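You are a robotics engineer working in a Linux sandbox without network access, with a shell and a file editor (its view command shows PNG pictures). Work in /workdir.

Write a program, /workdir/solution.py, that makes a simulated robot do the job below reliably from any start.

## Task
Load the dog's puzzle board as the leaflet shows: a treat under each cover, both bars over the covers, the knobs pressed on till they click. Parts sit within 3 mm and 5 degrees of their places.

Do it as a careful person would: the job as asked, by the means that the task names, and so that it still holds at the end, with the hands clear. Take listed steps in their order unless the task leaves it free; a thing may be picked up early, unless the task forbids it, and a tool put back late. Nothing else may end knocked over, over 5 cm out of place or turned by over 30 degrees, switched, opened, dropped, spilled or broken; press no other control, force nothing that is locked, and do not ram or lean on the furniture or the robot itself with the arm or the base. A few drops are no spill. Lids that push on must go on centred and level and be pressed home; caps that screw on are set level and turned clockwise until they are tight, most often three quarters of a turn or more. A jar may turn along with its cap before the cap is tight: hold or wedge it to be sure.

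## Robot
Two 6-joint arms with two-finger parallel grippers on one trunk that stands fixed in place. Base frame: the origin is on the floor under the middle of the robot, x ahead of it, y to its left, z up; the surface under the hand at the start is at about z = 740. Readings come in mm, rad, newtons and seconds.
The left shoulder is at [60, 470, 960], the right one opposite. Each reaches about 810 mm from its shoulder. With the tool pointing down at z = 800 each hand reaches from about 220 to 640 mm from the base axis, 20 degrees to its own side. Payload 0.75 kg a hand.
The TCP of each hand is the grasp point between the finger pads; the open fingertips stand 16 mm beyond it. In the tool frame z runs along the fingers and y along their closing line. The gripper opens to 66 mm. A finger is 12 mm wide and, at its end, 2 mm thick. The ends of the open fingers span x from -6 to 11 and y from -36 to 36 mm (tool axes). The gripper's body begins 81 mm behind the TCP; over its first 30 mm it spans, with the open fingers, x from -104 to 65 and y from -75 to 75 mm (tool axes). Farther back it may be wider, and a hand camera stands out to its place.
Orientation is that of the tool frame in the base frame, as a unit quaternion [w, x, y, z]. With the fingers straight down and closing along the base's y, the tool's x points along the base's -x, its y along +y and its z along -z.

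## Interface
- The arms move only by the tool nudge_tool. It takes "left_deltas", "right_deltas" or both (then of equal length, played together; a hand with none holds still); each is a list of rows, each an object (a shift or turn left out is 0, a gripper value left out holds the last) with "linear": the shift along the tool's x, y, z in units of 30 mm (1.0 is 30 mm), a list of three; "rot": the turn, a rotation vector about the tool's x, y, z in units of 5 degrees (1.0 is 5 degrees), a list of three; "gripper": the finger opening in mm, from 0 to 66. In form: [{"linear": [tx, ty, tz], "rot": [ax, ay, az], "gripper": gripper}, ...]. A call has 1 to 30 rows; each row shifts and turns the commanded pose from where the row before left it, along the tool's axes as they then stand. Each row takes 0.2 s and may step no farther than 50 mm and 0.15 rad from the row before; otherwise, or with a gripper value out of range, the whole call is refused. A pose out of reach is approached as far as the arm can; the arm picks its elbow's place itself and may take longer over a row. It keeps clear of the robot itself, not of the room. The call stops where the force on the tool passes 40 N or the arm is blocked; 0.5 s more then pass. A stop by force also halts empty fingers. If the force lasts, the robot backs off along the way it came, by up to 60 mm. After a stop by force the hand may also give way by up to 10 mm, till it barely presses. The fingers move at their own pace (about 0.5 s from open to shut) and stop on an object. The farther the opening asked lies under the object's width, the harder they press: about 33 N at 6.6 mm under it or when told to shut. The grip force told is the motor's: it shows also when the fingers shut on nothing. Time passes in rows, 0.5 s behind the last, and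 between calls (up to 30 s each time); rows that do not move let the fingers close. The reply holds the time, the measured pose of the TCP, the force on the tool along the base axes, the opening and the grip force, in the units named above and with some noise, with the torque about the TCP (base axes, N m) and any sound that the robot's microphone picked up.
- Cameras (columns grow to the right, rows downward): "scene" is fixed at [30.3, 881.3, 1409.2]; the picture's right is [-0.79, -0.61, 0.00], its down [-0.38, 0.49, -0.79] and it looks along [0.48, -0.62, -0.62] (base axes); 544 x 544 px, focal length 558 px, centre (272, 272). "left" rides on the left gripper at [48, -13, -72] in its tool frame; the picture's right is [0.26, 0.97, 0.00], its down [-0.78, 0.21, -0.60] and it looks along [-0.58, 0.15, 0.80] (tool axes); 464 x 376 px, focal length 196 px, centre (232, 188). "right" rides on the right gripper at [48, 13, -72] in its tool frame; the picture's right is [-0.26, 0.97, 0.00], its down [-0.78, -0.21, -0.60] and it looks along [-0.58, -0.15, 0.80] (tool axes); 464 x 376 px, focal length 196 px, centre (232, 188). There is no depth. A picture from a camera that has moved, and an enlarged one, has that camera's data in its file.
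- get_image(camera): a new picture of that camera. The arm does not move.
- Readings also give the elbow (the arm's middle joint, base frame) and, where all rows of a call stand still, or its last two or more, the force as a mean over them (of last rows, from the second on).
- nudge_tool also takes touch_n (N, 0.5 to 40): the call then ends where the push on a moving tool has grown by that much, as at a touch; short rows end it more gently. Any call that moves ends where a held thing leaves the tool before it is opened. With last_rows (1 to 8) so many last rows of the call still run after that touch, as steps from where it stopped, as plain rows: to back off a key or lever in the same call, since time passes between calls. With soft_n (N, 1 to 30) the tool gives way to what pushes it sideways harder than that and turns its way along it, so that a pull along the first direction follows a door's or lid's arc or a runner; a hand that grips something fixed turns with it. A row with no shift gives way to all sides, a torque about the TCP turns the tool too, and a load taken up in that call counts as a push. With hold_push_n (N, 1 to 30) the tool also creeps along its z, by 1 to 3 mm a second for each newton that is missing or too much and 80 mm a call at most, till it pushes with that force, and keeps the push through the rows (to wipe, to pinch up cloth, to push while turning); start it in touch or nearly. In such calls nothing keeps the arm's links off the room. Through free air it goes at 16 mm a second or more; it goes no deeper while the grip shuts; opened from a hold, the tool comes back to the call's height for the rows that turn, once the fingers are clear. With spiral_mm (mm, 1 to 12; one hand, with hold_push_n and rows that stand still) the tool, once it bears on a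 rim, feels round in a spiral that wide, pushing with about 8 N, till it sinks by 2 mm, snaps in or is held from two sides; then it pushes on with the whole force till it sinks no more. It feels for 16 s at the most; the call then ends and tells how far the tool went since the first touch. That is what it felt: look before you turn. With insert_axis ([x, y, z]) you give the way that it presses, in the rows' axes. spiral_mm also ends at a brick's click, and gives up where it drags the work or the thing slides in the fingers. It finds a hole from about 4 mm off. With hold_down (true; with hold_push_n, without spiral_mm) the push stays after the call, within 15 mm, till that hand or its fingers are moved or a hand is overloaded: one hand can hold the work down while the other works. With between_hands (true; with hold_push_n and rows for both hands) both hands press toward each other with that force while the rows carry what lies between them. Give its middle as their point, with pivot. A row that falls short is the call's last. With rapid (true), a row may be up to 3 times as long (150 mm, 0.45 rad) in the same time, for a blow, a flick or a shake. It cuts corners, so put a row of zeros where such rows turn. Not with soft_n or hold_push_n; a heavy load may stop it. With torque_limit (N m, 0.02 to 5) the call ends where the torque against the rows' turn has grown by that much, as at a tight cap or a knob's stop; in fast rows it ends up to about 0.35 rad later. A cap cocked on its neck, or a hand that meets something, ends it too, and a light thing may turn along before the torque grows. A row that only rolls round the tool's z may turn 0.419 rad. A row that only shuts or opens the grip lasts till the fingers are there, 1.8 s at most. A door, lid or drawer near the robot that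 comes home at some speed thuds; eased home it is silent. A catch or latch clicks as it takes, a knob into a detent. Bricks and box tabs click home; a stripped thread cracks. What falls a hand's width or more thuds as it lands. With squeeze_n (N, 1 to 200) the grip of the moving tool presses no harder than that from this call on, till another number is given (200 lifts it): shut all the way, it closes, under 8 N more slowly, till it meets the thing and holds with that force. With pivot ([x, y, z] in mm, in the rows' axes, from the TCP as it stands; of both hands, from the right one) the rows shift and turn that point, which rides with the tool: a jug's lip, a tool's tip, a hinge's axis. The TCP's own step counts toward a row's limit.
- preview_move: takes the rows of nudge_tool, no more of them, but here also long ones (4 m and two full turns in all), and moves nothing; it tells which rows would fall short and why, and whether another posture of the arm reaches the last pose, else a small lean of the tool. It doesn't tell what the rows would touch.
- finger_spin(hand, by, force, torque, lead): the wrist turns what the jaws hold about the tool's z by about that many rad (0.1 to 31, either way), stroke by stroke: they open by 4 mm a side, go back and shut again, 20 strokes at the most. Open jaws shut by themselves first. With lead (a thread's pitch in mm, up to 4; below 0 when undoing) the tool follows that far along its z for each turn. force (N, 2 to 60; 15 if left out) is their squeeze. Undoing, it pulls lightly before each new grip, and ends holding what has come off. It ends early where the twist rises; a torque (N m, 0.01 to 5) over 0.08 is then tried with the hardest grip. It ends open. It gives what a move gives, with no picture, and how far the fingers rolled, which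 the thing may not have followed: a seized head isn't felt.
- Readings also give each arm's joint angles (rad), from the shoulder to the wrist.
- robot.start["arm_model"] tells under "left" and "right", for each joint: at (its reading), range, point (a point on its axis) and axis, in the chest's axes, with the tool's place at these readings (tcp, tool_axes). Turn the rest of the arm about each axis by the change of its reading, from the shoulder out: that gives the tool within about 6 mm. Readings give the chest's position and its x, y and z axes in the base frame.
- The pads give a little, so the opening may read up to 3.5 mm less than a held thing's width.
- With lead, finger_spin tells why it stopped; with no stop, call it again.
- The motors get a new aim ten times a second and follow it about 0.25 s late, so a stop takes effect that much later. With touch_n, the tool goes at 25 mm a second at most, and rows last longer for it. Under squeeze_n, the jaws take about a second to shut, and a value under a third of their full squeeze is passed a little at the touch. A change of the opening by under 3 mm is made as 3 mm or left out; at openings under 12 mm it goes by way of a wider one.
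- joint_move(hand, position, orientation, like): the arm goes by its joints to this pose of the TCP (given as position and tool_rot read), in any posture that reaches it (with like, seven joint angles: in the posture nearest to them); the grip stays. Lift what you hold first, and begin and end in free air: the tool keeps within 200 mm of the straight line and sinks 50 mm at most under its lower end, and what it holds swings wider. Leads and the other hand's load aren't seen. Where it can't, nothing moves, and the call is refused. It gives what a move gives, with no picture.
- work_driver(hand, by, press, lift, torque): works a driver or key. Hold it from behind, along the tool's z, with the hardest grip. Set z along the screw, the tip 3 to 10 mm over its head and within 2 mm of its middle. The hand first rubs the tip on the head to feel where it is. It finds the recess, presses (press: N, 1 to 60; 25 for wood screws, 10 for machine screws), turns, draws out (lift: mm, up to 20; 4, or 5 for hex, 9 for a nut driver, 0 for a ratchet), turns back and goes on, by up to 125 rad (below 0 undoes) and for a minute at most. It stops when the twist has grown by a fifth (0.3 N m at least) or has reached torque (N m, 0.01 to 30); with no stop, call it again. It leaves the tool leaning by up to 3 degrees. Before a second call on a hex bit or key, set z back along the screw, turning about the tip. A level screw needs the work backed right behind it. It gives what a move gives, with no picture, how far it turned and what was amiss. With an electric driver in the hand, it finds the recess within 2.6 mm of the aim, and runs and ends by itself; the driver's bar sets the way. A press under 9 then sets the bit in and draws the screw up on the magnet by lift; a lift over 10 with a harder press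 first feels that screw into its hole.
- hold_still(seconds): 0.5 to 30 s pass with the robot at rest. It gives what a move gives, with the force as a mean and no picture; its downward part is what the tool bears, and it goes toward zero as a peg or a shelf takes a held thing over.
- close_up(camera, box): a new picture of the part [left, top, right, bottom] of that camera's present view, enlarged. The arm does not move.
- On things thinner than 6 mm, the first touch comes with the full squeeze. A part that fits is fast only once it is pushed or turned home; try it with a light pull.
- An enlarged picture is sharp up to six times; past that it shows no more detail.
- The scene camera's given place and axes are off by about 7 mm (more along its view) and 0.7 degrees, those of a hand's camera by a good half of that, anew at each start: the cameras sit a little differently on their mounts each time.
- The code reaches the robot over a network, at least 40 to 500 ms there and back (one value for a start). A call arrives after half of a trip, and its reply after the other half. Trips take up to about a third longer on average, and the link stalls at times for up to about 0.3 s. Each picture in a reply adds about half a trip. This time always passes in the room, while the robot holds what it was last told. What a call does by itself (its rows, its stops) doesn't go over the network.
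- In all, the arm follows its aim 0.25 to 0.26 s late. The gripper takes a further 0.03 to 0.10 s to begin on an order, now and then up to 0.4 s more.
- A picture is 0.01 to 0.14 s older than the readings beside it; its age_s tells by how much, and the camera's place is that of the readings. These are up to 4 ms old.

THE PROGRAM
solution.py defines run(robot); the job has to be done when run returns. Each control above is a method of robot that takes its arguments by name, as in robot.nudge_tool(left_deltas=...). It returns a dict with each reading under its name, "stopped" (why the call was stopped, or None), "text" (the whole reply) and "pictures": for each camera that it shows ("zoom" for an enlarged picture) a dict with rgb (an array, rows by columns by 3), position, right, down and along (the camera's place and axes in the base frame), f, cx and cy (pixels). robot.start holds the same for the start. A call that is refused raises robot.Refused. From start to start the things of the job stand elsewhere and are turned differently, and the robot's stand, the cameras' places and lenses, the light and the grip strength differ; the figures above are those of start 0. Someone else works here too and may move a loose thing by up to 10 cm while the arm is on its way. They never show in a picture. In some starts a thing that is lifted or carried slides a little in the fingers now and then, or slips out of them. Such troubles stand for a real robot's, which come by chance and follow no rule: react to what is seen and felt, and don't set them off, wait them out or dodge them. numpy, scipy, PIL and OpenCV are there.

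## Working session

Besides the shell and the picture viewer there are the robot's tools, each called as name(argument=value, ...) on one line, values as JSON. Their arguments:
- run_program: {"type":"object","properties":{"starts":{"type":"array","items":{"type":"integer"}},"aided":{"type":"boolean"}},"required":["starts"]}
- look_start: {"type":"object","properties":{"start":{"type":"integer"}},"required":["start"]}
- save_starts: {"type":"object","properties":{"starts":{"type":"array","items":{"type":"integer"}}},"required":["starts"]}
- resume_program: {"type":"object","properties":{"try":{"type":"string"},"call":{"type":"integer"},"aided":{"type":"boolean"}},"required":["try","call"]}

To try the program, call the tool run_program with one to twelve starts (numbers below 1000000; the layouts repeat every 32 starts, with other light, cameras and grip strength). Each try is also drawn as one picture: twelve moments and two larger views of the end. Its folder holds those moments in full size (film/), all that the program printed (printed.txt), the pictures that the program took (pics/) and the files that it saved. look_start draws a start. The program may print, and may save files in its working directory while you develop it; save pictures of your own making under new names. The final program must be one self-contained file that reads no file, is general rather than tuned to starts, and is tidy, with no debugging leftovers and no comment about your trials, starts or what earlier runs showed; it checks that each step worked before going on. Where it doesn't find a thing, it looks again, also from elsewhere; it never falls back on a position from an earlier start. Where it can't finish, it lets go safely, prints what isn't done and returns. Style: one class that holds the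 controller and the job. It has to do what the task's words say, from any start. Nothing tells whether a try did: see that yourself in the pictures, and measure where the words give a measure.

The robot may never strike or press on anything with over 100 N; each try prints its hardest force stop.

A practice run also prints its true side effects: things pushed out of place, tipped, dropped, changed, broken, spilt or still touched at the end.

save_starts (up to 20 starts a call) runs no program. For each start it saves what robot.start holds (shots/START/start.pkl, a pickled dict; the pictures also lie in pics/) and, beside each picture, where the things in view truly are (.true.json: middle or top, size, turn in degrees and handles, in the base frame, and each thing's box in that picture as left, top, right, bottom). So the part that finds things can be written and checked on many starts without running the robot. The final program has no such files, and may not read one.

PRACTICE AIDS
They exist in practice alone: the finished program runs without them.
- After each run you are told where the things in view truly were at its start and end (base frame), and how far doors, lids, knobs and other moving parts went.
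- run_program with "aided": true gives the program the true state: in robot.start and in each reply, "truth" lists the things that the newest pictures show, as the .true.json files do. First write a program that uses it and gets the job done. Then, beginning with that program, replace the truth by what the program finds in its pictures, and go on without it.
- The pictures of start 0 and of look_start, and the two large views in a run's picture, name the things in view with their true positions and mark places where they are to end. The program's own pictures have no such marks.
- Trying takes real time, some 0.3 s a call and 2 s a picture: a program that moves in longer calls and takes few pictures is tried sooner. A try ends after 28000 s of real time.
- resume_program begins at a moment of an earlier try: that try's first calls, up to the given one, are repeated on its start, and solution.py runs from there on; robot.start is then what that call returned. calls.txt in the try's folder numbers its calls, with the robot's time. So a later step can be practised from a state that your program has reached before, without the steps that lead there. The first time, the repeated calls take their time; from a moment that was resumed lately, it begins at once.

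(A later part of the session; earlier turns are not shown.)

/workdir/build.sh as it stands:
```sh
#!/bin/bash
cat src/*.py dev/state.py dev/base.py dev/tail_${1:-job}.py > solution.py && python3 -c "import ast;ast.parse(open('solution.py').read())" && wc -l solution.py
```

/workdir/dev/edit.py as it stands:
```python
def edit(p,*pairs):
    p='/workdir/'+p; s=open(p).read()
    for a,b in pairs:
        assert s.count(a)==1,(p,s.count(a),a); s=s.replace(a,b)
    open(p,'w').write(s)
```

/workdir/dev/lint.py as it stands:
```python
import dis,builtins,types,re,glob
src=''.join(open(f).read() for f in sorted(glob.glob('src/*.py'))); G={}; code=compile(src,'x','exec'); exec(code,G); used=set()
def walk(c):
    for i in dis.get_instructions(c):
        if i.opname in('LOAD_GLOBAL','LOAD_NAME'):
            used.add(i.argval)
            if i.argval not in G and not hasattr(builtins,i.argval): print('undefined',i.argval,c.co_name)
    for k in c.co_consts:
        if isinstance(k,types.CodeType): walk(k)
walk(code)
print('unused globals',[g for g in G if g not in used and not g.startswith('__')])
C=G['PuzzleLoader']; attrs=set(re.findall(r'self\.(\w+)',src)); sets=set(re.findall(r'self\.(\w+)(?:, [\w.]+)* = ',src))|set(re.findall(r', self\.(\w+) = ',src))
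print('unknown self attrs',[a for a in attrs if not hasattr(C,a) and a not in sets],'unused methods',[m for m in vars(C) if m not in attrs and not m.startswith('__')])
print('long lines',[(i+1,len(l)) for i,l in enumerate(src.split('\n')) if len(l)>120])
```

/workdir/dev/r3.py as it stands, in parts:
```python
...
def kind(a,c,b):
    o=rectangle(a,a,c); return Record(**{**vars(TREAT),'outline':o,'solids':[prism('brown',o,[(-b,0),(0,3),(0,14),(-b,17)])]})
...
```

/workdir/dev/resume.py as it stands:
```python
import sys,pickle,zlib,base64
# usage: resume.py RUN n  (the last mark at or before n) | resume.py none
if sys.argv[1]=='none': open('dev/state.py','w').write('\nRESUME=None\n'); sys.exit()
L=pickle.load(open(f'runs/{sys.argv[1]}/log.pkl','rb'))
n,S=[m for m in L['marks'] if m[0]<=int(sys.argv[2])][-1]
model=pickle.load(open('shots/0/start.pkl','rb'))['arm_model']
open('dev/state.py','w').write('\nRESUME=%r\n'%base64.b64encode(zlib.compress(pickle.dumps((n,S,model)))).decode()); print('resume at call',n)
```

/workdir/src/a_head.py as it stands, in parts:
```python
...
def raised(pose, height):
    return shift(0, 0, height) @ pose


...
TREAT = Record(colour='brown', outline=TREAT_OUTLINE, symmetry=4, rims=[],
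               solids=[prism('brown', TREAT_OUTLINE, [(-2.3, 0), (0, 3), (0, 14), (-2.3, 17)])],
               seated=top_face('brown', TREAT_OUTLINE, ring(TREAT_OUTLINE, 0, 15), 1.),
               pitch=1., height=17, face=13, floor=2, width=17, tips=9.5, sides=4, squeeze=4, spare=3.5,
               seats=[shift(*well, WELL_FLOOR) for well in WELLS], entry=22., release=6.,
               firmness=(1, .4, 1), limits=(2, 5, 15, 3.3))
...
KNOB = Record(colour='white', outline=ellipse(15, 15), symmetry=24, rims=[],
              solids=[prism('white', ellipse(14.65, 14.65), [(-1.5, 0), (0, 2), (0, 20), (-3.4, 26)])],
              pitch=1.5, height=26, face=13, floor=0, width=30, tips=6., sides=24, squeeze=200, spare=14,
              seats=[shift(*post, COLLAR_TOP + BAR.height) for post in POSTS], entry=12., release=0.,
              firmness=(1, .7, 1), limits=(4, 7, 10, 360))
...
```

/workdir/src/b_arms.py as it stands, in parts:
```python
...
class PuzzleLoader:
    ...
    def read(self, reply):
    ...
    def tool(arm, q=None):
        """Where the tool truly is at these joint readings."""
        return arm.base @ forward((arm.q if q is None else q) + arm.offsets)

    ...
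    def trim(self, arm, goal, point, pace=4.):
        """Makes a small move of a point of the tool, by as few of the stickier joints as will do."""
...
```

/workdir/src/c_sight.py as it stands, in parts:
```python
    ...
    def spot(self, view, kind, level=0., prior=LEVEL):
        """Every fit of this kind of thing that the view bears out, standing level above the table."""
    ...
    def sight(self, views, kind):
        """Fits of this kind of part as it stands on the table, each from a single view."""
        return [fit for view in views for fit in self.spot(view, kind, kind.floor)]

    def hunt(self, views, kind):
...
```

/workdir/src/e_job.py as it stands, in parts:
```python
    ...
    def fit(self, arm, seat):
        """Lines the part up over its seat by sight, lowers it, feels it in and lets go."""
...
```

```bash
cd /workdir && cat src/d_plan.py
```

```text
    # Planning

    def relief(self, without=None):
        """How high the known things stand on each cell of the map, with a margin."""
        heights = np.float32(CELLS[..., 0] < PLATFORM_FRONT + 6) * np.float32(PLATFORM_TOP - self.table)
        things = [thing for thing in self.things(without) if not any(thing is arm.held for arm in self.arms)]
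        bodies = [carry(thing.pose, body.points) for thing in things for body in thing.kind.solids]
        if without is not self.board:
            paint(heights, bodies.pop(0), BOARD_TOP + 3)
            for kind in COVERS.values():
                recess = self.board.pose @ kind.seats[0]
                paint(heights, carry(recess, ring(kind.outline, 0, 0)), RECESS_FLOOR + 2)
        for points in sorted(bodies, key=lambda points: points[:, 2].max()):
            paint(heights, points, points[:, 2].max() - self.table + 4)
        return cv2.dilate(heights, np.ones((3, 3)))

    def room(self, without=None):
        """How far each cell is from the nearest one that is not known to be free table."""
        free = self.bare.copy()
        if without:
            paint(free, carry(without.pose, ring(without.kind.outline, 20, 0)), 1)
        free = cv2.morphologyEx(free, cv2.MORPH_CLOSE, np.ones((4, 4)))
        free[self.relief(without) > 0] = 0
        return CELL * cv2.distanceTransform(np.pad(free, 1), cv2.DIST_L2, 5)[1:-1, 1:-1]

    def clear(self, heights, points):
        return (points[:, 2] - self.table > heights[cell_of(points)]).all()

    def strain(self, arm, poses):
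        """How awkward it is to come down to each of these tool poses; infinite out of reach."""
        q = self.joints(arm, poses)
        reached = within_range(q) & within_range(self.joints(arm, raised(poses, 80)), -.07)
        cost = (((1.15 - q[..., 2]).clip(0) / .4) ** 2 + ((.7 - q[..., 4]).clip(0) / .3) ** 2
                + ((q[..., 1] - 1.1).clip(0) / .05) ** 2 + (q[..., 3] / 1.2) ** 2 + (q[..., 5] / 2.4) ** 4)
        return np.where(reached, cost, np.inf)

    @staticmethod
    def fingertips_at(height, yaw, lean):
        """The tool pose whose pads are over the origin and whose lowest tip is at that height."""
        return (shift(0, 0, height + 6.5 * np.cos(lean) + 5.5 * abs(np.sin(lean)))
                @ pointing(yaw, lean) @ shift(*-PAD))

    def vacancies(self, kind):
        taken = [part.seat for part in self.parts if part.kind is kind and part.seat is not None]
        return [seat for seat in kind.seats if all(apart(seat, other) > 20 for other in taken)]

    def fittings(self, kind):
        """Every pose on the board in which this kind of part is still wanted."""
        return np.array([seat @ turn(2, 2 * np.pi * k / kind.symmetry)
                         for seat in self.vacancies(kind) for k in range(kind.symmetry)])

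    def stopovers(self, part):
        """Free places on the table, and how awkward it is to take the part to a seat from each."""
        kind = part.kind
        places = shift(*self.dice.uniform([220, -480], [680, 700], (5000, 2)).T, self.table)
        places = places @ turn(2, self.dice.uniform(-np.pi, np.pi, len(places)))
        edge = dotted(ring(kind.outline, 0, 0), 15)[0]
        room = self.room(part)[cell_of(edge @ places[:, :3, :3].swapaxes(1, 2) + places[:, None, :3, 3])].min(1)
        usable = np.flatnonzero(room > 20)[:500]
        places, costs = places[usable], np.full(len(usable), np.inf)
        grasps = self.fingertips_at(kind.tips, *self.approaches(kind, STEEPEST - 5))
        seats = self.board.pose @ self.fittings(kind)
        for arm in self.arms:
            reach = norm((places - arm.shoulder)[:, :2, 3], axis=1)
            for grasp in grasps[::1 + len(grasps) // 60]:
                if self.choose_place(arm, part, inv(grasp), seats, 0) is not None:
                    costs = np.minimum(costs, self.strain(arm, places @ grasp) + ((reach - 420) / 50) ** 2)
        return places, costs + (45 / room[usable]) ** 2

    @staticmethod
    def approaches(kind, steepest):
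        yaws, leans = np.meshgrid(np.arange(kind.sides) * 2 * np.pi / kind.sides,
                                  np.arange(-20, steepest + 1, 5) * DEGREE)
        return yaws.ravel(), leans.ravel()

    def choose_grasp(self, part, places, extra, steepest):
        """The easiest way to grip the part so that it can be set down at one of these places."""
        kind = part.kind
        yaws, leans = self.approaches(kind, steepest)
        grasps = self.fingertips_at(kind.tips, yaws, leans)
        costs = np.full((len(self.arms), len(grasps), len(places)), np.inf)
        for arm, own in zip(self.arms, costs):
            first = self.strain(arm, part.pose @ grasps) + (leans / .3) ** 2
            first += self.dice.random(len(first)) * part.grasps
            able = np.isfinite(first)
            own[able] = first[able, None] + 2 * self.strain(arm, places @ grasps[able, None]) + extra
        heights = self.relief(part)
        gaps = [(gap, gripper_points(gap)) for gap in (kind.width + 22, kind.width + 10)]
        body = gripper_body(kind)
        for _ in range(400):
            side, k, place = np.unravel_index(costs.argmin(), costs.shape)
            if np.isinf(costs[side, k, place]):
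                break
            gap = next((gap for gap, points in gaps
                        if self.clear(heights, carry(part.pose @ grasps[k], points))), None)
            if gap is None:
                costs[:, k] = np.inf
            elif self.clear(heights, carry(raised(places[place], kind.release) @ grasps[k], body)):
                return Record(arm=self.arms[side], grasp=grasps[k], gap=gap, cost=costs[side, k, place])
            else:
                costs[:, k, place] = np.inf
        return None

    def choose_place(self, arm, part, hold, places, extra):
        """The index of the easiest of these places for a part held like that, or None."""
        goals = raised(places, part.kind.release) @ inv(hold)
        costs = 2 * self.strain(arm, goals) + extra
        if np.isinf(costs).all():
            return None
        heights, body = self.relief(part), gripper_body(part.kind)
        return next((k for k in np.argsort(costs)[:np.isfinite(costs).sum()]
                     if self.clear(heights, carry(goals[k], body))), None)

    def remoteness(self, thing, middles, facings, room):
        """How far the board's seats lie beyond easy reach, or how hard it is to get at a bar's middle."""
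        def beyond(reach, bar_middles):
            rays = (bar_middles - self.shoulders[:, None]) / facings
            leaning = 105 * abs(rays.real / rays)  # the fingers can only lean along a bar
            return (abs(rays) - leaning - reach).clip(0)

        if thing is self.board:
            seats = np.multiply.outer(np.array(WELLS + POSTS) @ [1, 1j], facings) + middles
            return (norm((abs(np.subtract.outer(seats, self.shoulders)) - 590).clip(0), axis=(0, -1)) / 2
                    + sum(beyond(560, middles + facings * flat(seat)[0]).sum(0) for seat in BAR.seats))
        beside = room[cell_of(middles + np.outer([25j, -25j], facings))].min(0)
        return beyond(470, middles).min(0) + 2 * (40 - beside).clip(0)

    def choose_path(self, thing, start, way, tips):
        """An arm and its easiest poses for leading the shut fingertips along a straight way, or None."""
        heights, points, leans = self.relief(thing), gripper_points(0), np.arange(0, 51, 2.5) * DEGREE
        spots = start + np.outer(np.linspace(0, 1, 2 + int(norm(way) / 40)), way)
        for arm in sorted(self.arms, key=lambda arm: norm(start - arm.shoulder[:3, 3])):
            yaws = np.arctan2(*(spots - arm.shoulder[:3, 3]).T[1::-1])
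            tools = shift(*spots.T)[:, None] @ self.fingertips_at(tips, yaws[:, None], leans)
            efforts = self.strain(arm, tools) + (leans / .3) ** 2
            tools = tools[np.arange(len(spots)), efforts.argmin(1)]
            if np.isfinite(efforts.min(1)).all() and all(self.clear(heights, carry(tool, points)) for tool in tools):
                return Record(arm=arm, path=inv(thing.pose) @ tools)
        return None

    def choose_drag(self, thing):
        """The pull by one of its holes that, with up to two more to follow, leaves the thing nearest."""
        kind, room = thing.kind, self.room(thing)
        lying = np.atleast_1d(*flat(thing.pose))
        now = self.remoteness(thing, *lying, room)
        first = pulls = slides(kind, *lying, room, self.shoulders)
        roots, spent = np.arange(len(first.way)), abs(first.way) / 40
        costs = totals = spent + self.remoteness(thing, first.middle, first.facing, room)
        for _ in range(2):
            best = np.argsort(totals)
            cells = np.round([pulls.middle.real / 30, pulls.middle.imag / 30, np.angle(pulls.facing) / .17])
            best = best[np.sort(np.unique(cells[:, best], axis=1, return_index=True)[1])[:150]]
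            pulls = slides(kind, pulls.middle[best], pulls.facing[best], room, self.shoulders)
            roots, spent = roots[best[pulls.origin]], spent[best[pulls.origin]] + 12 + abs(pulls.way) / 40
            totals = spent + self.remoteness(thing, pulls.middle, pulls.facing, room)
            np.minimum.at(costs, roots, totals)
        for k in np.argsort(costs)[:min((costs < now - 18).sum(), 200)]:
            hole, way, end = (np.array([z[k].real, z[k].imag, 0]) for z in (first.hole, first.way, first.middle))
            pull = self.choose_path(thing, carry(thing.pose, hole), way + kind.pull.slack * unit(way), kind.pull.tips)
            if pull:
                pull.end = shift(*end + self.table * UP) @ turn(2, np.angle(first.facing[k]))
                pull.outward = unit(way) @ unit((thing.pose - pull.arm.shoulder)[:3, 3] * [1, 1, 0])
                return pull
        return None
```

```bash
cd /workdir && cat src/e_job.py
```

```text
    # Handling

    def approach(self, arm, thing, grasp, gap, above):
        """Comes down to a thing in two stages, measuring it at each, and ends at the grasp."""
        prior = (standing(10, 4, 5, 10) if self.perched(thing)
                 else standing(10, 2.5 if thing.kind is TREAT else 1.3, 1, 10))
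        self.travel(arm, raised(thing.pose @ grasp, above + 45))
        self.grip(arm, gap)
        for low in (False, True):
            if low:
                self.glide(arm, [raised(thing.pose @ grasp, above)], 12)
            view, before = self.look(arm), thing.pose
            self.note_bare(view)
            if thing is self.board:
                self.refit_board(view)
            elif not self.refit([view], thing, prior):
                self.forget(thing)
                raise RuntimeError(f'the {thing.name} is not where it was')
            if apart(before, thing.pose) > 12:
                raise RuntimeError(f'the {thing.name} has moved')
        goal = thing.pose @ grasp
        self.settle(arm, raised(goal, above - 3), within=3)
        self.descend(arm, goal, PAD)
        if (self.tool(arm) - goal)[2, 3] > 5:
            self.rise(arm, 40)
            raise RuntimeError(f'the fingers were held up at the {thing.name}')

    def perched(self, thing):
        return thing.pose[2, 3] > self.table + 12 or tilt(thing.pose) > 5 * DEGREE

    @staticmethod
    def holds(arm, kind):
        return kind.width - 5 < arm.gap < kind.width + 3

    def drag(self, thing):
        """Draws a thing nearer with the shut fingertips in a hole; tells whether there was a way."""
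        pull = self.choose_drag(thing)
        if pull is None:
            return False
        arm = pull.arm
        self.approach(arm, thing, pull.path[0], 0, thing.kind.face - thing.kind.pull.tips + 14)
        sinking = thing.kind.pull.give * (1 + pull.outward)  # under load, the soft arm sinks as it pushes away
        path, thing.pose = raised(thing.pose @ pull.path, sinking - 5), pull.end
        self.forget(thing)
        self.glide(arm, path, 5)
        self.relax(arm)
        self.rise(arm, 70)
        return True

    def fetch(self, parts):
        """Picks up the handiest of these parts, for its seat or else for a nearer place."""
        plans = [(self.choose_grasp(part, self.board.pose @ self.fittings(part.kind), 0, STEEPEST), part)
                 for part in parts]
        if not any(plan for plan, _ in plans):
            plans = [(self.choose_grasp(part, *self.stopovers(part), 55), part) for part in parts]
        plans = [(plan, part) for plan, part in plans if plan]
        if plans:
            self.pick(*min(plans, key=lambda pair: pair[0].cost))
        elif not (parts[0].kind is BAR and (any(map(self.drag, parts)) or self.move_over())):
            self.forget(parts[0])
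            raise RuntimeError(f'there is no way to grip the {parts[0].name}')

    def move_over(self):
        """Shifts a fitted bar to the other seat if just one arm reaches that; tells whether it did."""
        seats, grasps = self.fittings(BAR), self.fingertips_at(BAR.tips, *self.approaches(BAR, STEEPEST))
        places = self.board.pose @ seats
        if any(self.strain(arm, places[0] @ grasps).min() > 1 for arm in self.arms):
            for bar in (part for part in self.parts if part.kind is BAR and part.done):
                if plan := self.choose_grasp(bar, places, 0, STEEPEST):
                    bar.seat, bar.done = None, False
                    self.pick(plan, bar)
                    self.fit(plan.arm, seats[0])
                    return True
        return False

    def pick(self, plan, part):
        part.grasps, part.misses = part.grasps + 1, 0
        arm, kind = plan.arm, part.kind
        self.approach(arm, part, plan.grasp, plan.gap, kind.height - kind.tips + 10)
        self.settle(arm, part.pose @ plan.grasp, within=1.5 if kind is TREAT else 3)
        self.grip(arm, 0, kind.squeeze)
        if not self.holds(arm, kind):
            self.grip(arm, plan.gap)
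            self.forget(part)
            raise RuntimeError(f'the {part.name} was not gripped')
        pads = plan.grasp @ shift(*PAD)
        off = to_twist(inv(self.tool(arm) @ shift(*PAD)) @ part.pose @ pads)
        arm.held = part
        arm.hold = shift(*PAD) @ from_twist(off * [1, 0, 1, 0, 1, 0]) @ inv(pads)
        self.rise(arm, 50)
        self.gauge(arm, self.look(arm), trusted=True)

    def gauge(self, arm, view, trusted=False):
        """Measures how the part lies in the fingers.

        Over the board a glossy part's sides mirror the wood, so only a clear slide counts there.
        Too little of a treat shows to tell a slide.
        """
        kind, screens, tool = arm.held.kind, self.screens(arm.held), self.tool(arm)
        pads = inv(arm.hold) @ shift(*PAD)
        firm = track([view], kind, tool @ arm.hold, belief(kind.firmness, (1, 1.5, 4), pads), FINE, screens)
        slid = track([view], kind, tool @ arm.hold, belief((8, .5, 8), (1, 20, 5), pads), COARSE, screens)
        if kind is not TREAT and slid.score > max(.7, firm.score + (.2 if slid.score > .93 else .35)):
            arm.hold = inv(tool) @ slid.pose
        elif (trusted or kind is BAR) and firm.score > .7:
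            arm.hold = inv(tool) @ firm.pose

    def deliver(self, arm):
        """Fits what the arm holds, or sets it down where it can be gripped better."""
        part = arm.held
        if part.clicked:
            return self.let_go(arm)
        part.seat = None
        seats = self.fittings(part.kind)
        k = self.choose_place(arm, part, arm.hold, self.board.pose @ seats, 0)
        if k is None or part.misses > 2 or tilt(arm.hold) < np.pi - (STEEPEST + 6) * DEGREE:
            return self.set_down(arm)
        part.misses += 1
        self.fit(arm, seats[k])

    def set_down(self, arm):
        part = arm.held
        places, costs = self.stopovers(part)
        k = self.choose_place(arm, part, arm.hold, places, costs)
        if k is None:
            raise RuntimeError(f'there is no place for the {part.name}')
        goal = places[k] @ inv(arm.hold)
        self.travel(arm, raised(goal, 15))
        self.descend(arm, raised(goal, -2), arm.hold[:3, 3])
        self.let_go(arm)
        self.forget(part)

    def let_go(self, arm):
        self.relax(arm)
        kind = self.release(arm).kind
        self.grip(arm, kind.width + kind.spare)
        self.rise(arm, 55)

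    def fit(self, arm, seat):
        """Lines the part up over its seat by sight, lowers it, feels it in and lets go."""
        part, kind = arm.held, arm.held.kind

        def over(height):
            return raised(self.board.pose @ seat, height) @ inv(arm.hold)

        def height():
            return (self.tool(arm) @ arm.hold - self.board.pose @ seat)[2, 3]

        self.travel(arm, over(kind.entry + 40))
        view = self.look(arm)
        self.gauge(arm, view)
        self.refit_board(view)
        if kind is TREAT and self.notice_treats(view):
            return
        self.glide(arm, [over(kind.entry + 15)], 10)
        view = self.look(arm)
        self.gauge(arm, view)
        self.refit([view], self.board, ON_TABLE, .6)
        point = arm.hold[:3, 3]
        self.descend(arm, over(kind.entry + 4), point)
        self.settle(arm, over(max(height(), kind.entry + 4)), point, .6 if kind is BAR else 1.1)
        part.seat, self.pressed = seat, part if kind is KNOB else None
        self.descend(arm, over(kind.release), point, 0 if kind is TREAT else kind.entry)
        if kind is KNOB or (kind is not TREAT and height() > 2.5):
            self.push(arm, 18 if kind is KNOB else 8, spiral_mm=4)
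        if height() > kind.release + 6.5 and not part.clicked:
            self.rise(arm, kind.entry + 20)
            raise RuntimeError(f'the {part.name} did not go in')
        if kind is TREAT:
            self.settle(arm, over(min(height(), kind.release + 2)), point, 1.1)
        self.let_go(arm)

    def hover(self, kind, pose, gap):
        """Brings the fingertips just over the top of a part on the board; gives the arm, its goal and their point."""
        yaws, leans = self.approaches(kind, STEEPEST)
        tips = np.c_[PAD[0] + 5.5 * (leans / .2).clip(-1, 1), 0 * leans, FINGER[0][0] + 0 * leans]
        touches = raised(pose, kind.height) @ pointing(yaws, leans) @ shift(*-tips.T)
        costs = np.array([self.strain(arm, self.board.pose @ touches) + (leans / .15) ** 2 for arm in self.arms])
        side, k = np.unravel_index(costs.argmin(), costs.shape)
        arm = self.arms[side]
        self.travel(arm, raised(self.board.pose @ touches[k], 35))
        self.grip(arm, gap)
        self.refit_board(self.look(arm))
        goal = self.board.pose @ touches[k]
        self.descend(arm, raised(goal, 7), tips[k])
        self.settle(arm, raised(goal, 7), tips[k], 1.1)
        return arm, goal, tips[k]

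    def press(self, knob):
        """Presses a knob home with the shut fingertips."""
        self.pressed = knob
        arm, goal, tip = self.hover(KNOB, knob.seat, 0)
        self.descend(arm, raised(goal, 2), tip)
        self.push(arm, 30, .4)
        self.rise(arm, 40)

    def centre(self, treat, off):
        """Slides a treat to the middle of its well, with the fingertips resting on it and the wrist alone."""
        lying = treat.seat @ from_twist(off)
        way = (treat.seat - lying)[:3, 3] * [1, 1, 0]
        arm, goal, tip = self.hover(TREAT, lying, 6)
        self.trim(arm, raised(goal, -4), tip)
        start, end = self.tool(arm), carry(self.tool(arm), tip) + self.board.pose[:3, :3] @ way
        for _ in range(6):
            now = self.tool(arm)
            error = np.r_[(end - carry(now, tip))[:2], -off[5] - to_twist(now @ inv(start))[5]]
            if norm(error / [.6, .6, DEGREE]) < 1:
                break
            move = np.linalg.solve(jacobian(arm.q + arm.offsets, tip)[[0, 1, 5], 3:], .7 * error)
            self.trim(arm, self.tool(arm, arm.q + np.r_[0, 0, 0, move]), tip)
        self.rise(arm, 30)

    def book_covers(self):
        self.board.kind = board_kind([part.kind for part in self.parts if part.seat is not None])

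    def inspect(self, part):
        """Counts the part as done if views from two sides show it sitting in its seat."""
        kind, seat, views = part.kind, part.seat, []
        self.book_covers()
        for view in self.circle(carry(self.board.pose @ seat, 10 * UP), 230 if kind is BAR else 150, (-.8, .8)):
            before = self.board.pose
            self.refit_board(view)
            for earlier in views:
                earlier.pose = self.board.pose @ inv(before) @ earlier.pose
            views.append(view)
        part.seat, part.pose = None, self.board.pose @ seat
        self.book_covers()
        prior = standing(5, .7, .5, 15) if kind is TREAT else standing(5, 4, 6, 8)
        seen = views and self.refit(views, part, prior, looks=kind.seated)
        off = to_twist(inv(self.board.pose @ seat) @ part.pose)
        faults = np.array([norm(off[:2]), off[2], norm(off[3:5]) / DEGREE, abs(off[5]) / DEGREE])
        right = part.clicked or (seen and (faults < kind.limits).all())
        if not (right or (seen and kind is TREAT)):
            if not seen:
                self.forget(part)
            raise RuntimeError(f'the {part.name} does not sit right')
        part.seat, part.misses = seat, part.misses + 1
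        self.book_covers()
        if kind is KNOB and not part.clicked:
            self.press(part)
        elif not right and part.misses < 8:
            self.centre(part, off)
        else:
            part.done = True
            if not right:
                print(f'A treat lies {faults[0]:.1f} mm and {faults[3]:.0f} degrees off in its well.')

    # The job

    def draw_board(self):
        """Draws the board nearer by a pull; tells when it is as near as it gets."""
        if self.board.lost:
            return self.regain_board()
        return not self.drag(self.board)

    def advance(self, stage):
        """Does the next thing for the parts of this stage; tells when they are all done."""
        for arm in self.arms:
            if arm.held and not self.holds(arm, arm.held.kind):
                self.forget(self.release(arm))
        due = [part for part in stage if not part.done]
        if not due:
            return True
        found = [part for part in due if part.pose is not None]
        if self.board.lost:
            return self.regain_board()
        for arm in self.arms:
            if arm.held:
                return self.deliver(arm)
        for part in due:
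            if part.seat is not None:
                return self.inspect(part)
        for part in due + self.parts:
            if part.pose is None and (part.looks < 2 or not found):
                return self.search(part)
        return self.fetch([part for part in found if self.perched(part)] or found)

    def retire(self):
        """Puts down whatever is held and takes both hands out of the way."""
        for arm in self.arms:
            if arm.held and arm.held.clicked:
                self.let_go(arm)
            elif arm.held:
                arm.held.seat = None
                self.set_down(arm)
        for arm in self.arms:
            self.park(arm)
        return True

    @staticmethod
    def persist(turns, step, *arguments):
        """Repeats a step until it tells that its work is done; a setback only costs a turn."""
        for _ in range(turns):
            try:
                if step(*arguments):
                    return True
            except RuntimeError as setback:
                print(f'Setback: {setback}.')
        return False

    def work(self):
        if self.persist(3, self.survey):
            self.persist(14, self.draw_board)
            for stage in (self.parts[:6], self.parts[6:12], self.parts[12:14], self.parts[14:]):
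                if not self.persist(6 * len(stage) + 25, self.advance, stage):
                    break
        self.persist(5, self.retire)
        left = [part.name for part in self.parts if not part.done]
        print(f'Not fitted: {", ".join(left)}.' if left else 'The puzzle board is loaded.')
```

```bash
cd /workdir && cat dev/base.py dev/tail_job.py dev/state.py && cat dev/edit.py && grep -hE "CENTRE" runs/03[01]*/log.txt | head -40; ls runs | tail -20
```

```text
import pickle, time, traceback
LOG=open('log.txt','w')
def log(*a): print(*a,file=LOG,flush=True)
_track=track
def dg(t): return np.r_[t[:3],t[3:]/DEGREE]
class Spy:
    def __enter__(s):
        global track
        s.fits=[]; s.old=track
        def spy(*a,**k):
            f=s.old(*a,**k); f.guess,f.kind,f.screens=a[2],a[1],a[5] if len(a)>5 else (); s.fits.append(f); return f
        track=spy; return s.fits
    def __exit__(s,*a):
        global track
        track=s.old
class Eye:
    def __init__(s,robot): s.robot=robot; s.truth=None
    def __getattr__(s,k): return getattr(s.robot,k)
    def get_image(s,**k):
        r=s.robot.get_image(**k); s.truth=r.get('truth'); return r
class Dev(PuzzleLoader):
    views=[]; n=0; marks=[]
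    def index(self,thing): return [p is thing for p in [self.board]+self.parts].index(True)
    def call(self,control,**k):
        self.n+=1; r=super().call(control,**k)
        extra=[l for l in r['text'].split('\n') if l.strip() and not l.startswith(('left_','right_','chest','t:','stops so far','stopped in','truth')) and 'joints allow a turn' not in l]
        if r['stopped'] or extra: log(f'   [{self.n}] TEXT',(r['stopped'] or '').split(';')[0],'|',' | '.join(extra)[:300])
        return r
    def look(self,arm):
        self.n+=1; v=super().look(arm); v.n=self.n
        self.views.append(dict(n=self.n,hand=arm.hand,q=v.q,gap=v.gap,focal=v.focal,centre=v.centre,lens=v.lens,t=self.reply['t'],fits=[],truth=self.robot.truth,
            things=[(p.name,p.pose,p.seat) for p in [self.board]+self.parts])); return v
    def calibrate(self,sightings):
        ok=super().calibrate(sightings)
        log('calib',ok,len(sightings),self.table,np.array([norm(s.weight@to_twist(s.camera@inv(self.tool(s.view.arm,s.view.q)@s.view.arm.mount@s.view.lens)@self.board.pose)) for s in sightings]))
        return ok
    def survey(self):
        r=super().survey()
        for p in [self.board]+self.parts: log(p.name,None if p.pose is None else (p.pose[:3,3],round(heading(p.pose)/DEGREE,1)))
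        return r
    def note(self,thing,f):
        self.views[-1]['fits'].append((self.index(thing),f.guess,f.pose,None,[(p.name,p.pose) for p in f.screens]))
    def refit(self,views,thing,*more,**kw):
        with Spy() as fits: ok=super().refit(views,thing,*more,**kw)
        f=max(fits,key=lambda f:f.score); self.note(thing,f)
        log(f'   [{views[-1].n}] refit {thing.name} {ok} score {f.score:.2f} share {f.share:.2f} n{len(fits)} moved',dg(to_twist(inv(f.guess)@f.pose)),f'z {f.pose[2,3]-self.table:.1f}')
        if kw.get('looks'): log('   RESULT',thing.name,dg(to_twist(inv(f.guess)@f.pose)),f'{f.score:.2f}')
        return ok
    def gauge(self,arm,view,**k):
        u=arm.hold
        with Spy() as fits: super().gauge(arm,view,**k)
        slid=np.allclose(self.tool(arm)@arm.hold,fits[1].pose)
        off=lambda f: dg(to_twist(shift(*-PAD)@inv(self.tool(arm))@f.pose@inv(u)@shift(*PAD)))
        self.note(arm.held,fits[slid])
        log(f'   [{view.n}] gauge','SLID' if slid else '',arm.held.name,*[f'{f.score:.2f} {off(f)}' for f in fits[:2]])
    def trim(self,arm,goal,point,pace=4.):
        e=lambda: np.r_[carry(goal,point)-carry(self.tool(arm),point),to_twist(goal@inv(self.tool(arm)))[3:]/DEGREE]
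        a=e(); super().trim(arm,goal,point,pace)
        log(f'      [{self.n}] trim',a,'->',e(),'F',arm.force.round())
    def glide(self,arm,goals,pace=25.):
        super().glide(arm,goals,pace)
        log(f'      [{self.n}] glide {arm.hand} to',goals[-1][:3,3],'miss',goals[-1][:3,3]-self.tool(arm)[:3,3],'q',arm.q)
    def push(self,arm,force,*a,**k):
        b=self.tool(arm); super().push(arm,force,*a,**k); log(f'   [{self.n}] PUSH {force} moved',self.tool(arm)[:3,3]-b[:3,3],'clicked',self.pressed and self.pressed.clicked)
    def grip(self,arm,gap,squeeze=200):
        b=self.tool(arm); super().grip(arm,gap,squeeze); log(f'      [{self.n}] grip {gap} -> {arm.gap}',self.reply[arm.hand+'_finger_force'],'moved',self.tool(arm)[:3,3]-b[:3,3])
    def approach(self,arm,thing,grasp,gap,above):
        log(f'[{self.n}] APPROACH {thing.name} {arm.hand} at',thing.pose[:3,3],f'{heading(thing.pose)/DEGREE:.0f} tilt {tilt(thing.pose)/DEGREE:.0f} lean {180-tilt(grasp)/DEGREE:.0f} gap {gap} t {self.reply["t"]}')
        super().approach(arm,thing,grasp,gap,above); log('   arrived',dg(to_twist(inv(thing.pose@grasp)@self.tool(arm))))
    def fit(self,arm,seat):
        log(f'[{self.n}] FIT {arm.held.name} {arm.hand}',seat[:3,3],f'lean {180-tilt(arm.hold)/DEGREE:.0f}')
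        super().fit(arm,seat)
    def let_go(self,arm):
        p=arm.held
        if p.seat is not None: log('   letgo',p.name,dg(to_twist(inv(self.board.pose@p.seat)@self.tool(arm)@arm.hold)))
        super().let_go(arm)
    def set_down(self,arm): log(f'[{self.n}] SETDOWN',arm.held.name); super().set_down(arm)
    def search(self,part):
        log(f'[{self.n}] SEARCH',part.name,part.last,part.looks); before=[p.pose is None for p in self.parts]
        super().search(part)
        for p,b in zip(self.parts,before):
            if b!=(p.pose is None): log('   FOUND' if b else '   FORGOT',p.name,b and (p.pose[:3,3],round(heading(p.pose)/DEGREE),round(tilt(p.pose)/DEGREE)))
    def notice_treats(self,view):
        with Spy() as fits: r=super().notice_treats(view)
        for f in fits:
            if f.score>.7: log(f'   [{view.n}] WELL',(inv(self.board.pose)@f.guess)[:2,3],f'score {f.score:.2f} share {f.share:.2f}',dg(to_twist(inv(f.guess)@f.pose)))
        return r
    def choose_drag(self,thing):
        p=super().choose_drag(thing); log('DRAG',thing.name,thing.pose[:3,3],round(heading(thing.pose)/DEGREE),round(float(self.remoteness(thing,*np.atleast_1d(*flat(thing.pose)),self.room(thing))[0])),p and (p.path[0][:2,3],p.path[-1][:2,3]-p.path[0][:2,3],p.end[:2,3],round(heading(p.end)/DEGREE))); return p
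    def persist(self,turns,step,*arguments):
        def wrapped(*a):
            self.marks.append((self.n,pickle.dumps(self.state())))
            try: return step(*a)
            except RuntimeError as e: log(f'[{self.n}] SETBACK',e); raise
        return super().persist(turns,wrapped,*arguments)
    def state(self):
        P=[self.board]+self.parts
        return dict(arms=[{**vars(a),'held':a.held and self.index(a.held)} for a in self.arms],table=self.table,bare=np.packbits(self.bare),things=[{k:v for k,v in vars(p).items() if k!='kind'} for p in P])
    def restore(self,S):
        P=[self.board]+self.parts
        for p,t in zip(P,S['things']): vars(p).update(t)
        for a,o in zip(self.arms,S['arms']): vars(a).update(o); a.held=a.held and P[a.held]
        self.table=S['table']; self.bare=np.unpackbits(S['bare'])[:self.bare.size].reshape(self.bare.shape).copy()
        self.book_covers()

def begin(robot,cls=None):
    np.set_printoptions(precision=1,suppress=True,linewidth=250,floatmode='fixed')
    if RESUME:
        import base64,zlib
        n,S,model=pickle.loads(zlib.decompress(base64.b64decode(RESUME)))
        robot.start.setdefault('arm_model',model)
    d=(cls or Dev)(Eye(robot))
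    if RESUME:
        d.n=n; d.restore(pickle.loads(S)); d.survey=lambda:True
        if any(p.grasps for p in d.parts): d.draw_board=lambda:True
    return d
def end(d): pickle.dump(dict(views=d.views,marks=d.marks,state=d.state()),open('log.pkl','wb'))
_centre=PuzzleLoader.centre
def centre(self,treat,off): log(f'[{self.n}] CENTRE',treat.seat[:2,3],dg(off)); _centre(self,treat,off)
Dev.centre=centre
def run(robot):
    d=begin(robot); t=time.process_time()
    try: d.work()
    except Exception as e: print('ERR',traceback.format_exc()[-900:]); log('ERR',e)
    print('cpu',round(time.process_time()-t),'t',d.reply['t'],'fitted',sum(p.seat is not None for p in d.parts))
    end(d)

RESUME=None
def edit(p,*pairs):
    p='/workdir/'+p; s=open(p).read()
    for a,b in pairs:
        assert s.count(a)==1,(p,s.count(a),a); s=s.replace(a,b)
    open(p,'w').write(s)
[258] CENTRE [30.0 46.0] [ 0.3  2.4  0.3 -0.0 -0.0  2.7]
[366] CENTRE [-106.0  -46.0] [ 2.1 -0.1  0.3  0.0  0.0  0.2]
[167] CENTRE [-106.0  -46.0] [ 0.6  2.3 -0.1 -0.0  0.0 -2.4]
[252] CENTRE [30.0 46.0] [-2.2 -0.2 -0.0  0.0 -0.0 -2.0]
[300] CENTRE [ 46.0 -46.0] [ 4.5  0.5 -0.1 -0.0  0.0  5.5]
[197] CENTRE [ 46.0 -46.0] [-1.8  1.8  0.1 -0.0  0.0  0.7]
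[206] CENTRE [30.0 46.0] [ 2.6 -1.5  0.1  0.0  0.1 -1.3]
[330] CENTRE [-106.0  -46.0] [-2.3  1.5  0.1 -0.0 -0.0 -1.6]
[225] CENTRE [-46.0  46.0] [-2.5  2.6  0.2  0.0  0.0 -0.5]
[243] CENTRE [-46.0  46.0] [-3.2  2.3  0.4 -0.0 -0.0  2.4]
[259] CENTRE [-46.0  46.0] [-4.0  1.6  0.3 -0.0 -0.0  1.9]
[277] CENTRE [-46.0  46.0] [-3.7  1.5  0.3  0.0 -0.0  6.3]
[298] CENTRE [-46.0  46.0] [ 0.5  2.3  0.2  0.0  0.0 -3.7]
[362] CENTRE [-106.0  -46.0] [-1.3 -2.6  0.3  0.0 -0.0 -0.7]
[154] CENTRE [-30.0 -46.0] [-1.0  1.1  0.3 -0.0 -0.0 -3.9]
[209] CENTRE [ 46.0 -46.0] [-1.8 -0.9  0.1 -0.0  0.0  2.2]
[123] CENTRE [-106.0  -46.0] [-1.5 -2.0  0.1  0.0 -0.0 -0.3]
[143] CENTRE [-106.0  -46.0] [ 1.4 -2.2  0.1  0.0 -0.0 -3.1]
[371] CENTRE [106.0  46.0] [-0.2  0.9  0.2  0.0 -0.0  3.3]
026_start8
027_start13
027_start7
027_start8
028_start0
028_start1
028_start2
028_start3
028_start4
028_start5
029_start1
030_start32
030_start38
030_start40
030_start66
031_start35
031_start37
031_start39
031_start41
031_start42
```

```bash
cd /workdir && for f in runs/03[01]*/log.txt; do awk -v F=$f '/CENTRE/{c=1; print F, $0; next} c&&/grip/{g=1} c&&g&&/trim/{print "   ",substr($0,7,150)} c&&/RESULT/{print $0; c=0; g=0}' $f; done | grep -A60 "\[225\] CENTRE" | cut -c1-170 | head -70
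```

```text
runs/031_start37/log.txt [225] CENTRE [-46.0  46.0] [-2.5  2.6  0.2  0.0  0.0 -0.5]
    [230] trim [ 0.4 -0.0 -7.9 -0.0  0.2  0.5] -> [ 0.5 -0.1 -2.1 -0.1  0.1  0.1] F [-0.0  0.0  2.0]
    [231] trim [ 0.5 -0.1 -9.0 -0.1  0.1  0.1] -> [ 1.3 -1.6  1.2 -0.8 -0.1 -0.4] F [-2.0  3.0  2.0]
    [232] trim [ 1.3 -1.6 -7.8 -0.8 -0.1 -0.4] -> [ 1.4 -1.0  1.9 -0.8 -0.3  0.4] F [-4.0  5.0  1.0]
    [233] trim [ 1.4 -1.0  0.0 -0.8 -0.3  0.4] -> [-0.3  0.9  0.2 -0.3  0.2  0.1] F [-1.0  2.0  1.0]
    [234] trim [-0.3  0.9 -8.9 -0.3  0.2  0.1] -> [-1.7  2.2 -3.7 -0.1  0.5 -0.3] F [0.0 1.0 1.0]
    [235] trim [ 2.0  1.6  0.1  0.4 -0.5  0.3] -> [ 0.7 -0.9  0.9 -0.2 -0.2 -0.1] F [-2.0  3.0  1.0]
    [236] trim [ 1.1 -0.2  0.0 -0.0 -0.3  0.0] -> [0.0 0.4 0.5 0.1 0.0 0.1] F [-2.0  4.0  1.0]
    [237] trim [ 0.4  0.2  0.0  0.1 -0.1  0.1] -> [ 0.2  0.2  0.1  0.0 -0.0  0.1] F [-1.0  2.0  2.0]
   RESULT treat [-3.2  2.3  0.4 -0.0 -0.0  2.4] 0.89
runs/031_start37/log.txt [243] CENTRE [-46.0  46.0] [-3.2  2.3  0.4 -0.0 -0.0  2.4]
    [247] trim [-0.1 -0.4 -8.3  0.0 -0.2  0.3] -> [-0.1  0.4 -2.4  0.2 -0.1 -0.2] F [ 1.0 -1.0  1.0]
    [248] trim [-0.1  0.4 -9.5  0.2 -0.1 -0.2] -> [ 1.9 -2.5  3.5 -0.8 -0.7  0.1] F [-2.0  3.0  2.0]
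    [249] trim [ 1.9 -2.5 -6.0 -0.8 -0.7  0.1] -> [-0.1  0.5  1.0 -0.2 -0.3  0.1] F [-1.0  0.0  1.0]
    [250] trim [ -0.1   0.5 -10.0  -0.2  -0.3   0.1] -> [-1.4  0.9 -4.2 -0.1  0.1  0.1] F [-0.0 -1.0  1.0]
    [251] trim [ 1.8  2.1  0.0  0.6 -0.5 -1.7] -> [ 0.2  0.2  0.4  0.1 -0.1 -0.4] F [-1.0 -0.0  0.0]
    [252] trim [ 0.7  0.8  0.0  0.2 -0.2 -0.7] -> [ 0.8 -0.8  0.9 -0.2 -0.2  0.2] F [0.0 0.0 1.0]
    [253] trim [ 0.8 -0.3 -0.0 -0.1 -0.2 -0.1] -> [ 0.1 -0.0  0.4 -0.0 -0.0  0.1] F [-2.0  3.0  6.0]
   RESULT treat [-4.0  1.6  0.3 -0.0 -0.0  1.9] 0.91
runs/031_start37/log.txt [259] CENTRE [-46.0  46.0] [-4.0  1.6  0.3 -0.0 -0.0  1.9]
    [263] trim [ 1.6 -1.3 -8.4 -0.0  0.1  0.4] -> [ 1.0 -2.1  0.9 -0.5  0.2  0.0] F [-2.0  4.0  2.0]
    [264] trim [ 1.0 -2.1 -8.0 -0.5  0.2  0.0] -> [-1.0  1.0 -2.0  0.3  0.6 -0.3] F [ 0.0 -0.0  3.0]
    [265] trim [ -1.0   1.0 -10.0   0.3   0.6  -0.3] -> [ 1.8 -0.4  3.3 -0.3 -0.1  0.4] F [-4.0  5.0  1.0]
    [266] trim [ 1.8 -0.4  3.3 -0.3 -0.1  0.4] -> [-0.4 -0.9  2.1 -0.5  0.4 -0.2] F [ 0.0 -0.0 -2.0]
    [267] trim [-0.4 -0.9 -8.9 -0.5  0.4 -0.2] -> [-1.4  1.9 -3.9  0.2  0.5  0.1] F [-1.0  1.0  2.0]
    [268] trim [ 1.4  2.7  0.1  0.7 -0.3 -1.3] -> [ 0.4  0.2  0.9  0.0 -0.1 -0.0] F [-0.0  1.0  1.0]
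    [269] trim [ 0.7  1.0  0.0  0.3 -0.2 -0.4] -> [ 1.6 -2.3  0.4 -0.8 -0.6 -0.0] F [-4.0  5.0  1.0]
    [270] trim [ 1.3 -1.3 -0.0 -0.3 -0.3 -0.1] -> [-1.2  0.9  0.1  0.2  0.3  0.3] F [0.0 2.0 1.0]
    [271] trim [-0.4  0.3 -0.0  0.1  0.1  0.1] -> [-0.3  0.2  0.2  0.0  0.1 -0.3] F [ 2.0 -1.0  8.0]
   RESULT treat [-3.7  1.5  0.3  0.0 -0.0  6.3] 0.91
runs/031_start37/log.txt [277] CENTRE [-46.0  46.0] [-3.7  1.5  0.3  0.0 -0.0  6.3]
    [281] trim [ 2.5  0.1 -7.9 -0.2 -0.2  0.4] -> [ 0.7 -0.9  0.5 -0.6  0.2  0.0] F [-1.0  1.0  2.0]
    [282] trim [ 0.7 -0.9 -7.7 -0.6  0.2  0.0] -> [ 0.7 -1.0 -0.6 -0.8  0.1  0.0] F [-1.0  2.0  1.0]
    [283] trim [ 0.7 -1.0 -8.2 -0.8  0.1  0.0] -> [-1.2 -1.1  0.6 -1.0  0.4  0.1] F [-2.0  4.0  1.0]
    [284] trim [-1.2 -1.1  0.0 -1.0  0.4  0.1] -> [ 0.2  2.1  0.3 -0.1  0.1 -0.1] F [ 0.0 -1.0  1.0]
    [285] trim [ 0.2  2.1  0.0 -0.1  0.1 -0.1] -> [-0.5 -0.9  0.4 -0.9  0.3  0.2] F [-1.0  1.0 -1.0]
    [286] trim [-0.5 -0.9 -9.7 -0.9  0.3  0.2] -> [-1.1  0.4 -2.9 -0.2 -0.1 -0.1] F [0.0 0.0 1.0]
    [287] trim [ 1.3  2.5  0.1  0.7 -0.2 -4.4] -> [ 0.1  0.2  0.5  0.2 -0.1 -0.4] F [ 1.0 -1.0  2.0]
    [288] trim [ 0.4  0.9  0.0  0.2 -0.1 -1.6] -> [ 1.2 -2.2  0.2 -0.6 -0.4  0.0] F [-4.0  4.0  3.0]
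    [289] trim [ 1.0 -1.3 -0.0 -0.3 -0.2 -0.4] -> [-1.5  1.7  0.1  0.5  0.3  0.0] F [-0.0  0.0  5.0]
    [290] trim [-0.7  0.8  0.0  0.2  0.2 -0.1] -> [-0.5  0.3  0.2  0.1  0.1 -0.1] F [-0.0  1.0  4.0]
    [291] trim [-0.6  0.4  0.0  0.1  0.1 -0.1] -> [-0.4  0.3  0.1  0.1  0.1 -0.1] F [ 1.0 -1.0  4.0]
    [292] trim [-0.4  0.3  0.0  0.1  0.1 -0.1] -> [ 0.7 -1.1 -0.2 -0.2 -0.3  0.2] F [-1.0  2.0  3.0]
   RESULT treat [ 0.5  2.3  0.2  0.0  0.0 -3.7] 0.84
runs/031_start37/log.txt [298] CENTRE [-46.0  46.0] [ 0.5  2.3  0.2  0.0  0.0 -3.7]
    [302] trim [  3.0  -0.8 -10.9  -0.4  -0.4  -0.0] -> [-0.1 -1.3 -1.2 -0.7  0.1  0.1] F [-1.0  2.0  1.0]
    [303] trim [-0.1 -1.3 -6.0 -0.7  0.1  0.1] -> [-0.8  0.9 -0.6 -0.2  0.3 -0.3] F [-1.0  2.0  2.0]
    [304] trim [-0.8  0.9 -6.7 -0.2  0.3 -0.3] -> [-0.1  0.6 -1.5 -0.4  0.1  0.3] F [ 1.0 -1.0  1.0]
    [305] trim [-0.1  0.6 -1.5 -0.4  0.1  0.3] -> [-0.3 -0.4  0.6 -0.7  0.2  0.0] F [-0.0  0.0  2.0]
    [306] trim [ -0.3  -0.4 -10.4  -0.7   0.2   0.0] -> [ 0.5 -0.5 -2.0 -0.5 -0.5  0.1] F [-3.0  3.0  7.0]
    [307] trim [ 1.6 -0.5 -0.0 -0.1 -0.4  2.6] -> [-0.4  1.4 -0.0  0.4  0.1 -0.0] F [-1.0 -0.0  7.0]
    [308] trim [ 0.2  0.8 -0.0  0.2 -0.1  0.7] -> [-0.2  0.2  0.1  0.0  0.1 -0.4] F [-1.0 -1.0  7.0]
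    [309] trim [-0.1  0.4  0.0  0.1  0.0 -0.0] -> [-0.1  0.1 -0.0  0.0  0.0 -0.0] F [ 0.0 -1.0  7.0]
   RESULT treat [-1.0 -1.2  0.4 -0.0 -0.0 -0.7] 0.89
runs/031_start37/log.txt [362] CENTRE [-106.0  -46.0] [-1.3 -2.6  0.3  0.0 -0.0 -0.7]
    [366] trim [ 1.1 -1.6 -8.3 -0.1  0.2  0.2] -> [ 1.1 -1.6  0.5 -0.3  0.0 -0.1] F [-2.0  2.0  1.0]
    [367] trim [ 1.1 -1.6 -8.1 -0.3  0.0 -0.1] -> [ 0.1 -0.1 -0.5 -0.1  0.1  0.3] F [-1.0  2.0  1.0]
    [368] trim [ 0.1 -0.1 -8.6 -0.1  0.1  0.3] -> [ 0.4 -0.3 -0.3 -0.4 -0.0 -0.1] F [-1.0  2.0  1.0]
    [369] trim [  0.4  -0.3 -11.3  -0.4  -0.0  -0.1] -> [-1.6  1.6 -2.1 -0.0  0.5  0.2] F [-2.0  1.0  4.0]
    [370] trim [-1.1 -1.7 -0.0 -0.5  0.3  0.5] -> [-0.8 -1.2 -0.2 -0.3  0.1 -0.2] F [-2.0  5.0  6.0]
    [371] trim [-0.9 -1.3 -0.0 -0.4  0.2  0.0] -> [ 0.1  0.5  0.1  0.1 -0.1 -0.1] F [0.0 3.0 6.0]
```

```bash
cd /workdir && cat dev/h9.py; for k in "oval cover" "round cover" "triangle cover" "hexagon cover" "square cover" "pentagon cover"; do echo "$k: $(grep -h "refit $k" runs/02[5-9]*/log.txt runs/03*/log.txt | awk '{print $7}' | sort -n | head -14 | tr '\n' ' ') n=$(grep -h "refit $k" runs/02[5-9]*/log.txt runs/03*/log.txt | wc -l)"; done; grep -h "RESULT oval" runs/02[5-9]*/log.txt runs/03*/log.txt
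```

```text
exec(open('dev/replay.py').read())
name=sys.argv[1]; kind=KINDS[name]; C=[]
for run in sys.argv[3:]:
    d,L=restore(run); n0=[m[0] for m in L['marks'] if m[0]>0][0]
    S=pickle.loads([m[1] for m in L['marks'] if m[0]>0][0]); idx=[t['name'] for t in S['things']].index(name)
    first=None
    for n,o in d.V.items():
        for k,g,p,_,sc in o['fits']:
            if k==idx:
                v=getview(d,n); onb=norm((inv(d.board.pose)@p)[:2,3])<170
                cls='held' if v.gap<20 else 'seat' if onb else 'table'
                if cls=='table' and first is None: first=p
                C.append((cls,v,p,scr(d,sc)))
    for n in d.V:
        if n<=n0:
            v=getview(d,n)
            if near([v],first,470) and track([v],kind,first,standing(3,3,1,2),(1.5,)).visible>.6: C.append(('survey',v,first,[]))
for g in eval(sys.argv[2]):
    GLARE.pop(kind.colour,None)
    if g: GLARE[kind.colour]=g
    R={}
    for cls,v,p,sc in C:
        f=track([v],kind.seated if cls=='seat' else kind,p,standing(3,3,1,3),FINE,sc); R.setdefault(cls,[]).append((f.score,norm((f.pose-p)[:2,3]),f.pose[2,3]-740))
    print(g,*[f'{k} n{len(r)} {np.mean(r,0).round(2)} low {np.percentile(np.array(r)[:,0],10):.2f};' for k,r in R.items()])
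oval cover: 0.00 0.70 0.75 0.83 0.84 0.88 0.88 0.89 0.89 0.89 0.90 0.91 0.92 0.92  n=46
round cover: 0.52 0.56 0.77 0.78 0.81 0.81 0.81 0.81 0.82 0.82 0.82 0.82 0.83 0.84  n=79
triangle cover: 0.76 0.77 0.86 0.88 0.91 0.92 0.92 0.93 0.93 0.93 0.93 0.95 0.96 0.96  n=57
hexagon cover: 0.77 0.86 0.91 0.93 0.96 0.96 0.96 0.97 0.97 0.97 0.97 0.97 0.98 0.99  n=45
square cover: 0.67 0.95 0.95 0.96 0.96 0.97 0.98 0.99 0.99 0.99 0.99 1.00 1.00 1.00  n=58
pentagon cover: 0.00 0.81 0.85 0.88 0.90 0.91 0.91 0.94 0.94 0.95 0.96 0.96 0.96 0.97  n=47
   RESULT oval cover [ 0.4 -1.1  1.0 -3.4 -1.8  1.4] 0.94
   RESULT oval cover [-0.1  0.5  1.2  0.9 -1.6 -1.5] 0.94
   RESULT oval cover [-0.1 -0.9  0.6 -1.4 -2.4  2.5] 0.92
   RESULT oval cover [ 0.6  0.1  0.8 -2.9 -1.4  0.7] 0.98
   RESULT oval cover [ 0.5  1.1  1.4  3.1 -1.9 -2.0] 0.99
   RESULT oval cover [-0.3 -0.6  0.7 -3.0  1.8 -1.4] 0.97
   RESULT oval cover [ 0.3  0.2  0.9 -0.6 -2.3  0.4] 0.97
   RESULT oval cover [ 0.6  0.8  1.0 -2.5 -3.1 -1.2] 0.95
   RESULT oval cover [ 0.2  0.6  1.3  1.3 -1.3 -0.9] 0.98
   RESULT oval cover [-0.0  0.6  0.5 -0.3 -1.4  1.5] 1.00
   RESULT oval cover [ 0.5  0.5  0.4  5.0 -1.3  1.5] 0.99
   RESULT oval cover [-0.3  0.7  0.6  4.3 -1.5 -0.5] 0.93
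   RESULT oval cover [ 0.0 -0.8  1.0 -3.2 -0.9 -0.3] 0.97
   RESULT oval cover [ 0.5 -0.9  0.6 -2.9 -1.4  3.2] 0.97
   RESULT oval cover [ 0.5 -0.5  1.5 -3.0 -2.5  0.3] 0.98
```

```bash
cd /workdir && python3 - <<'E'
exec(open('dev/edit.py').read())
edit('src/e_job.py',("""        self.trim(arm, raised(goal, -4), tip)
""","""        self.trim(arm, raised(goal, -4), tip)
        for _ in range(2):
            if arm.force[2] < 3.5:
                self.trim(arm, raised(self.tool(arm), -2), tip)
"""))
edit('src/c_sight.py',("""        return [fit for view in views for fit in self.spot(view, kind, kind.floor)]
""","""        least = .92 if kind is TREAT or kind is KNOB else 0  # the leaflet's print can look like these
        return [fit for view in views for fit in self.spot(view, kind, kind.floor) if fit.score > least]
"""))
E
python3 dev/lint.py; python3 dev/resume.py none; ./build.sh job
```

```text
unused globals ['PuzzleLoader']
unknown self attrs [] unused methods ['work']
long lines []
1635 solution.py
```

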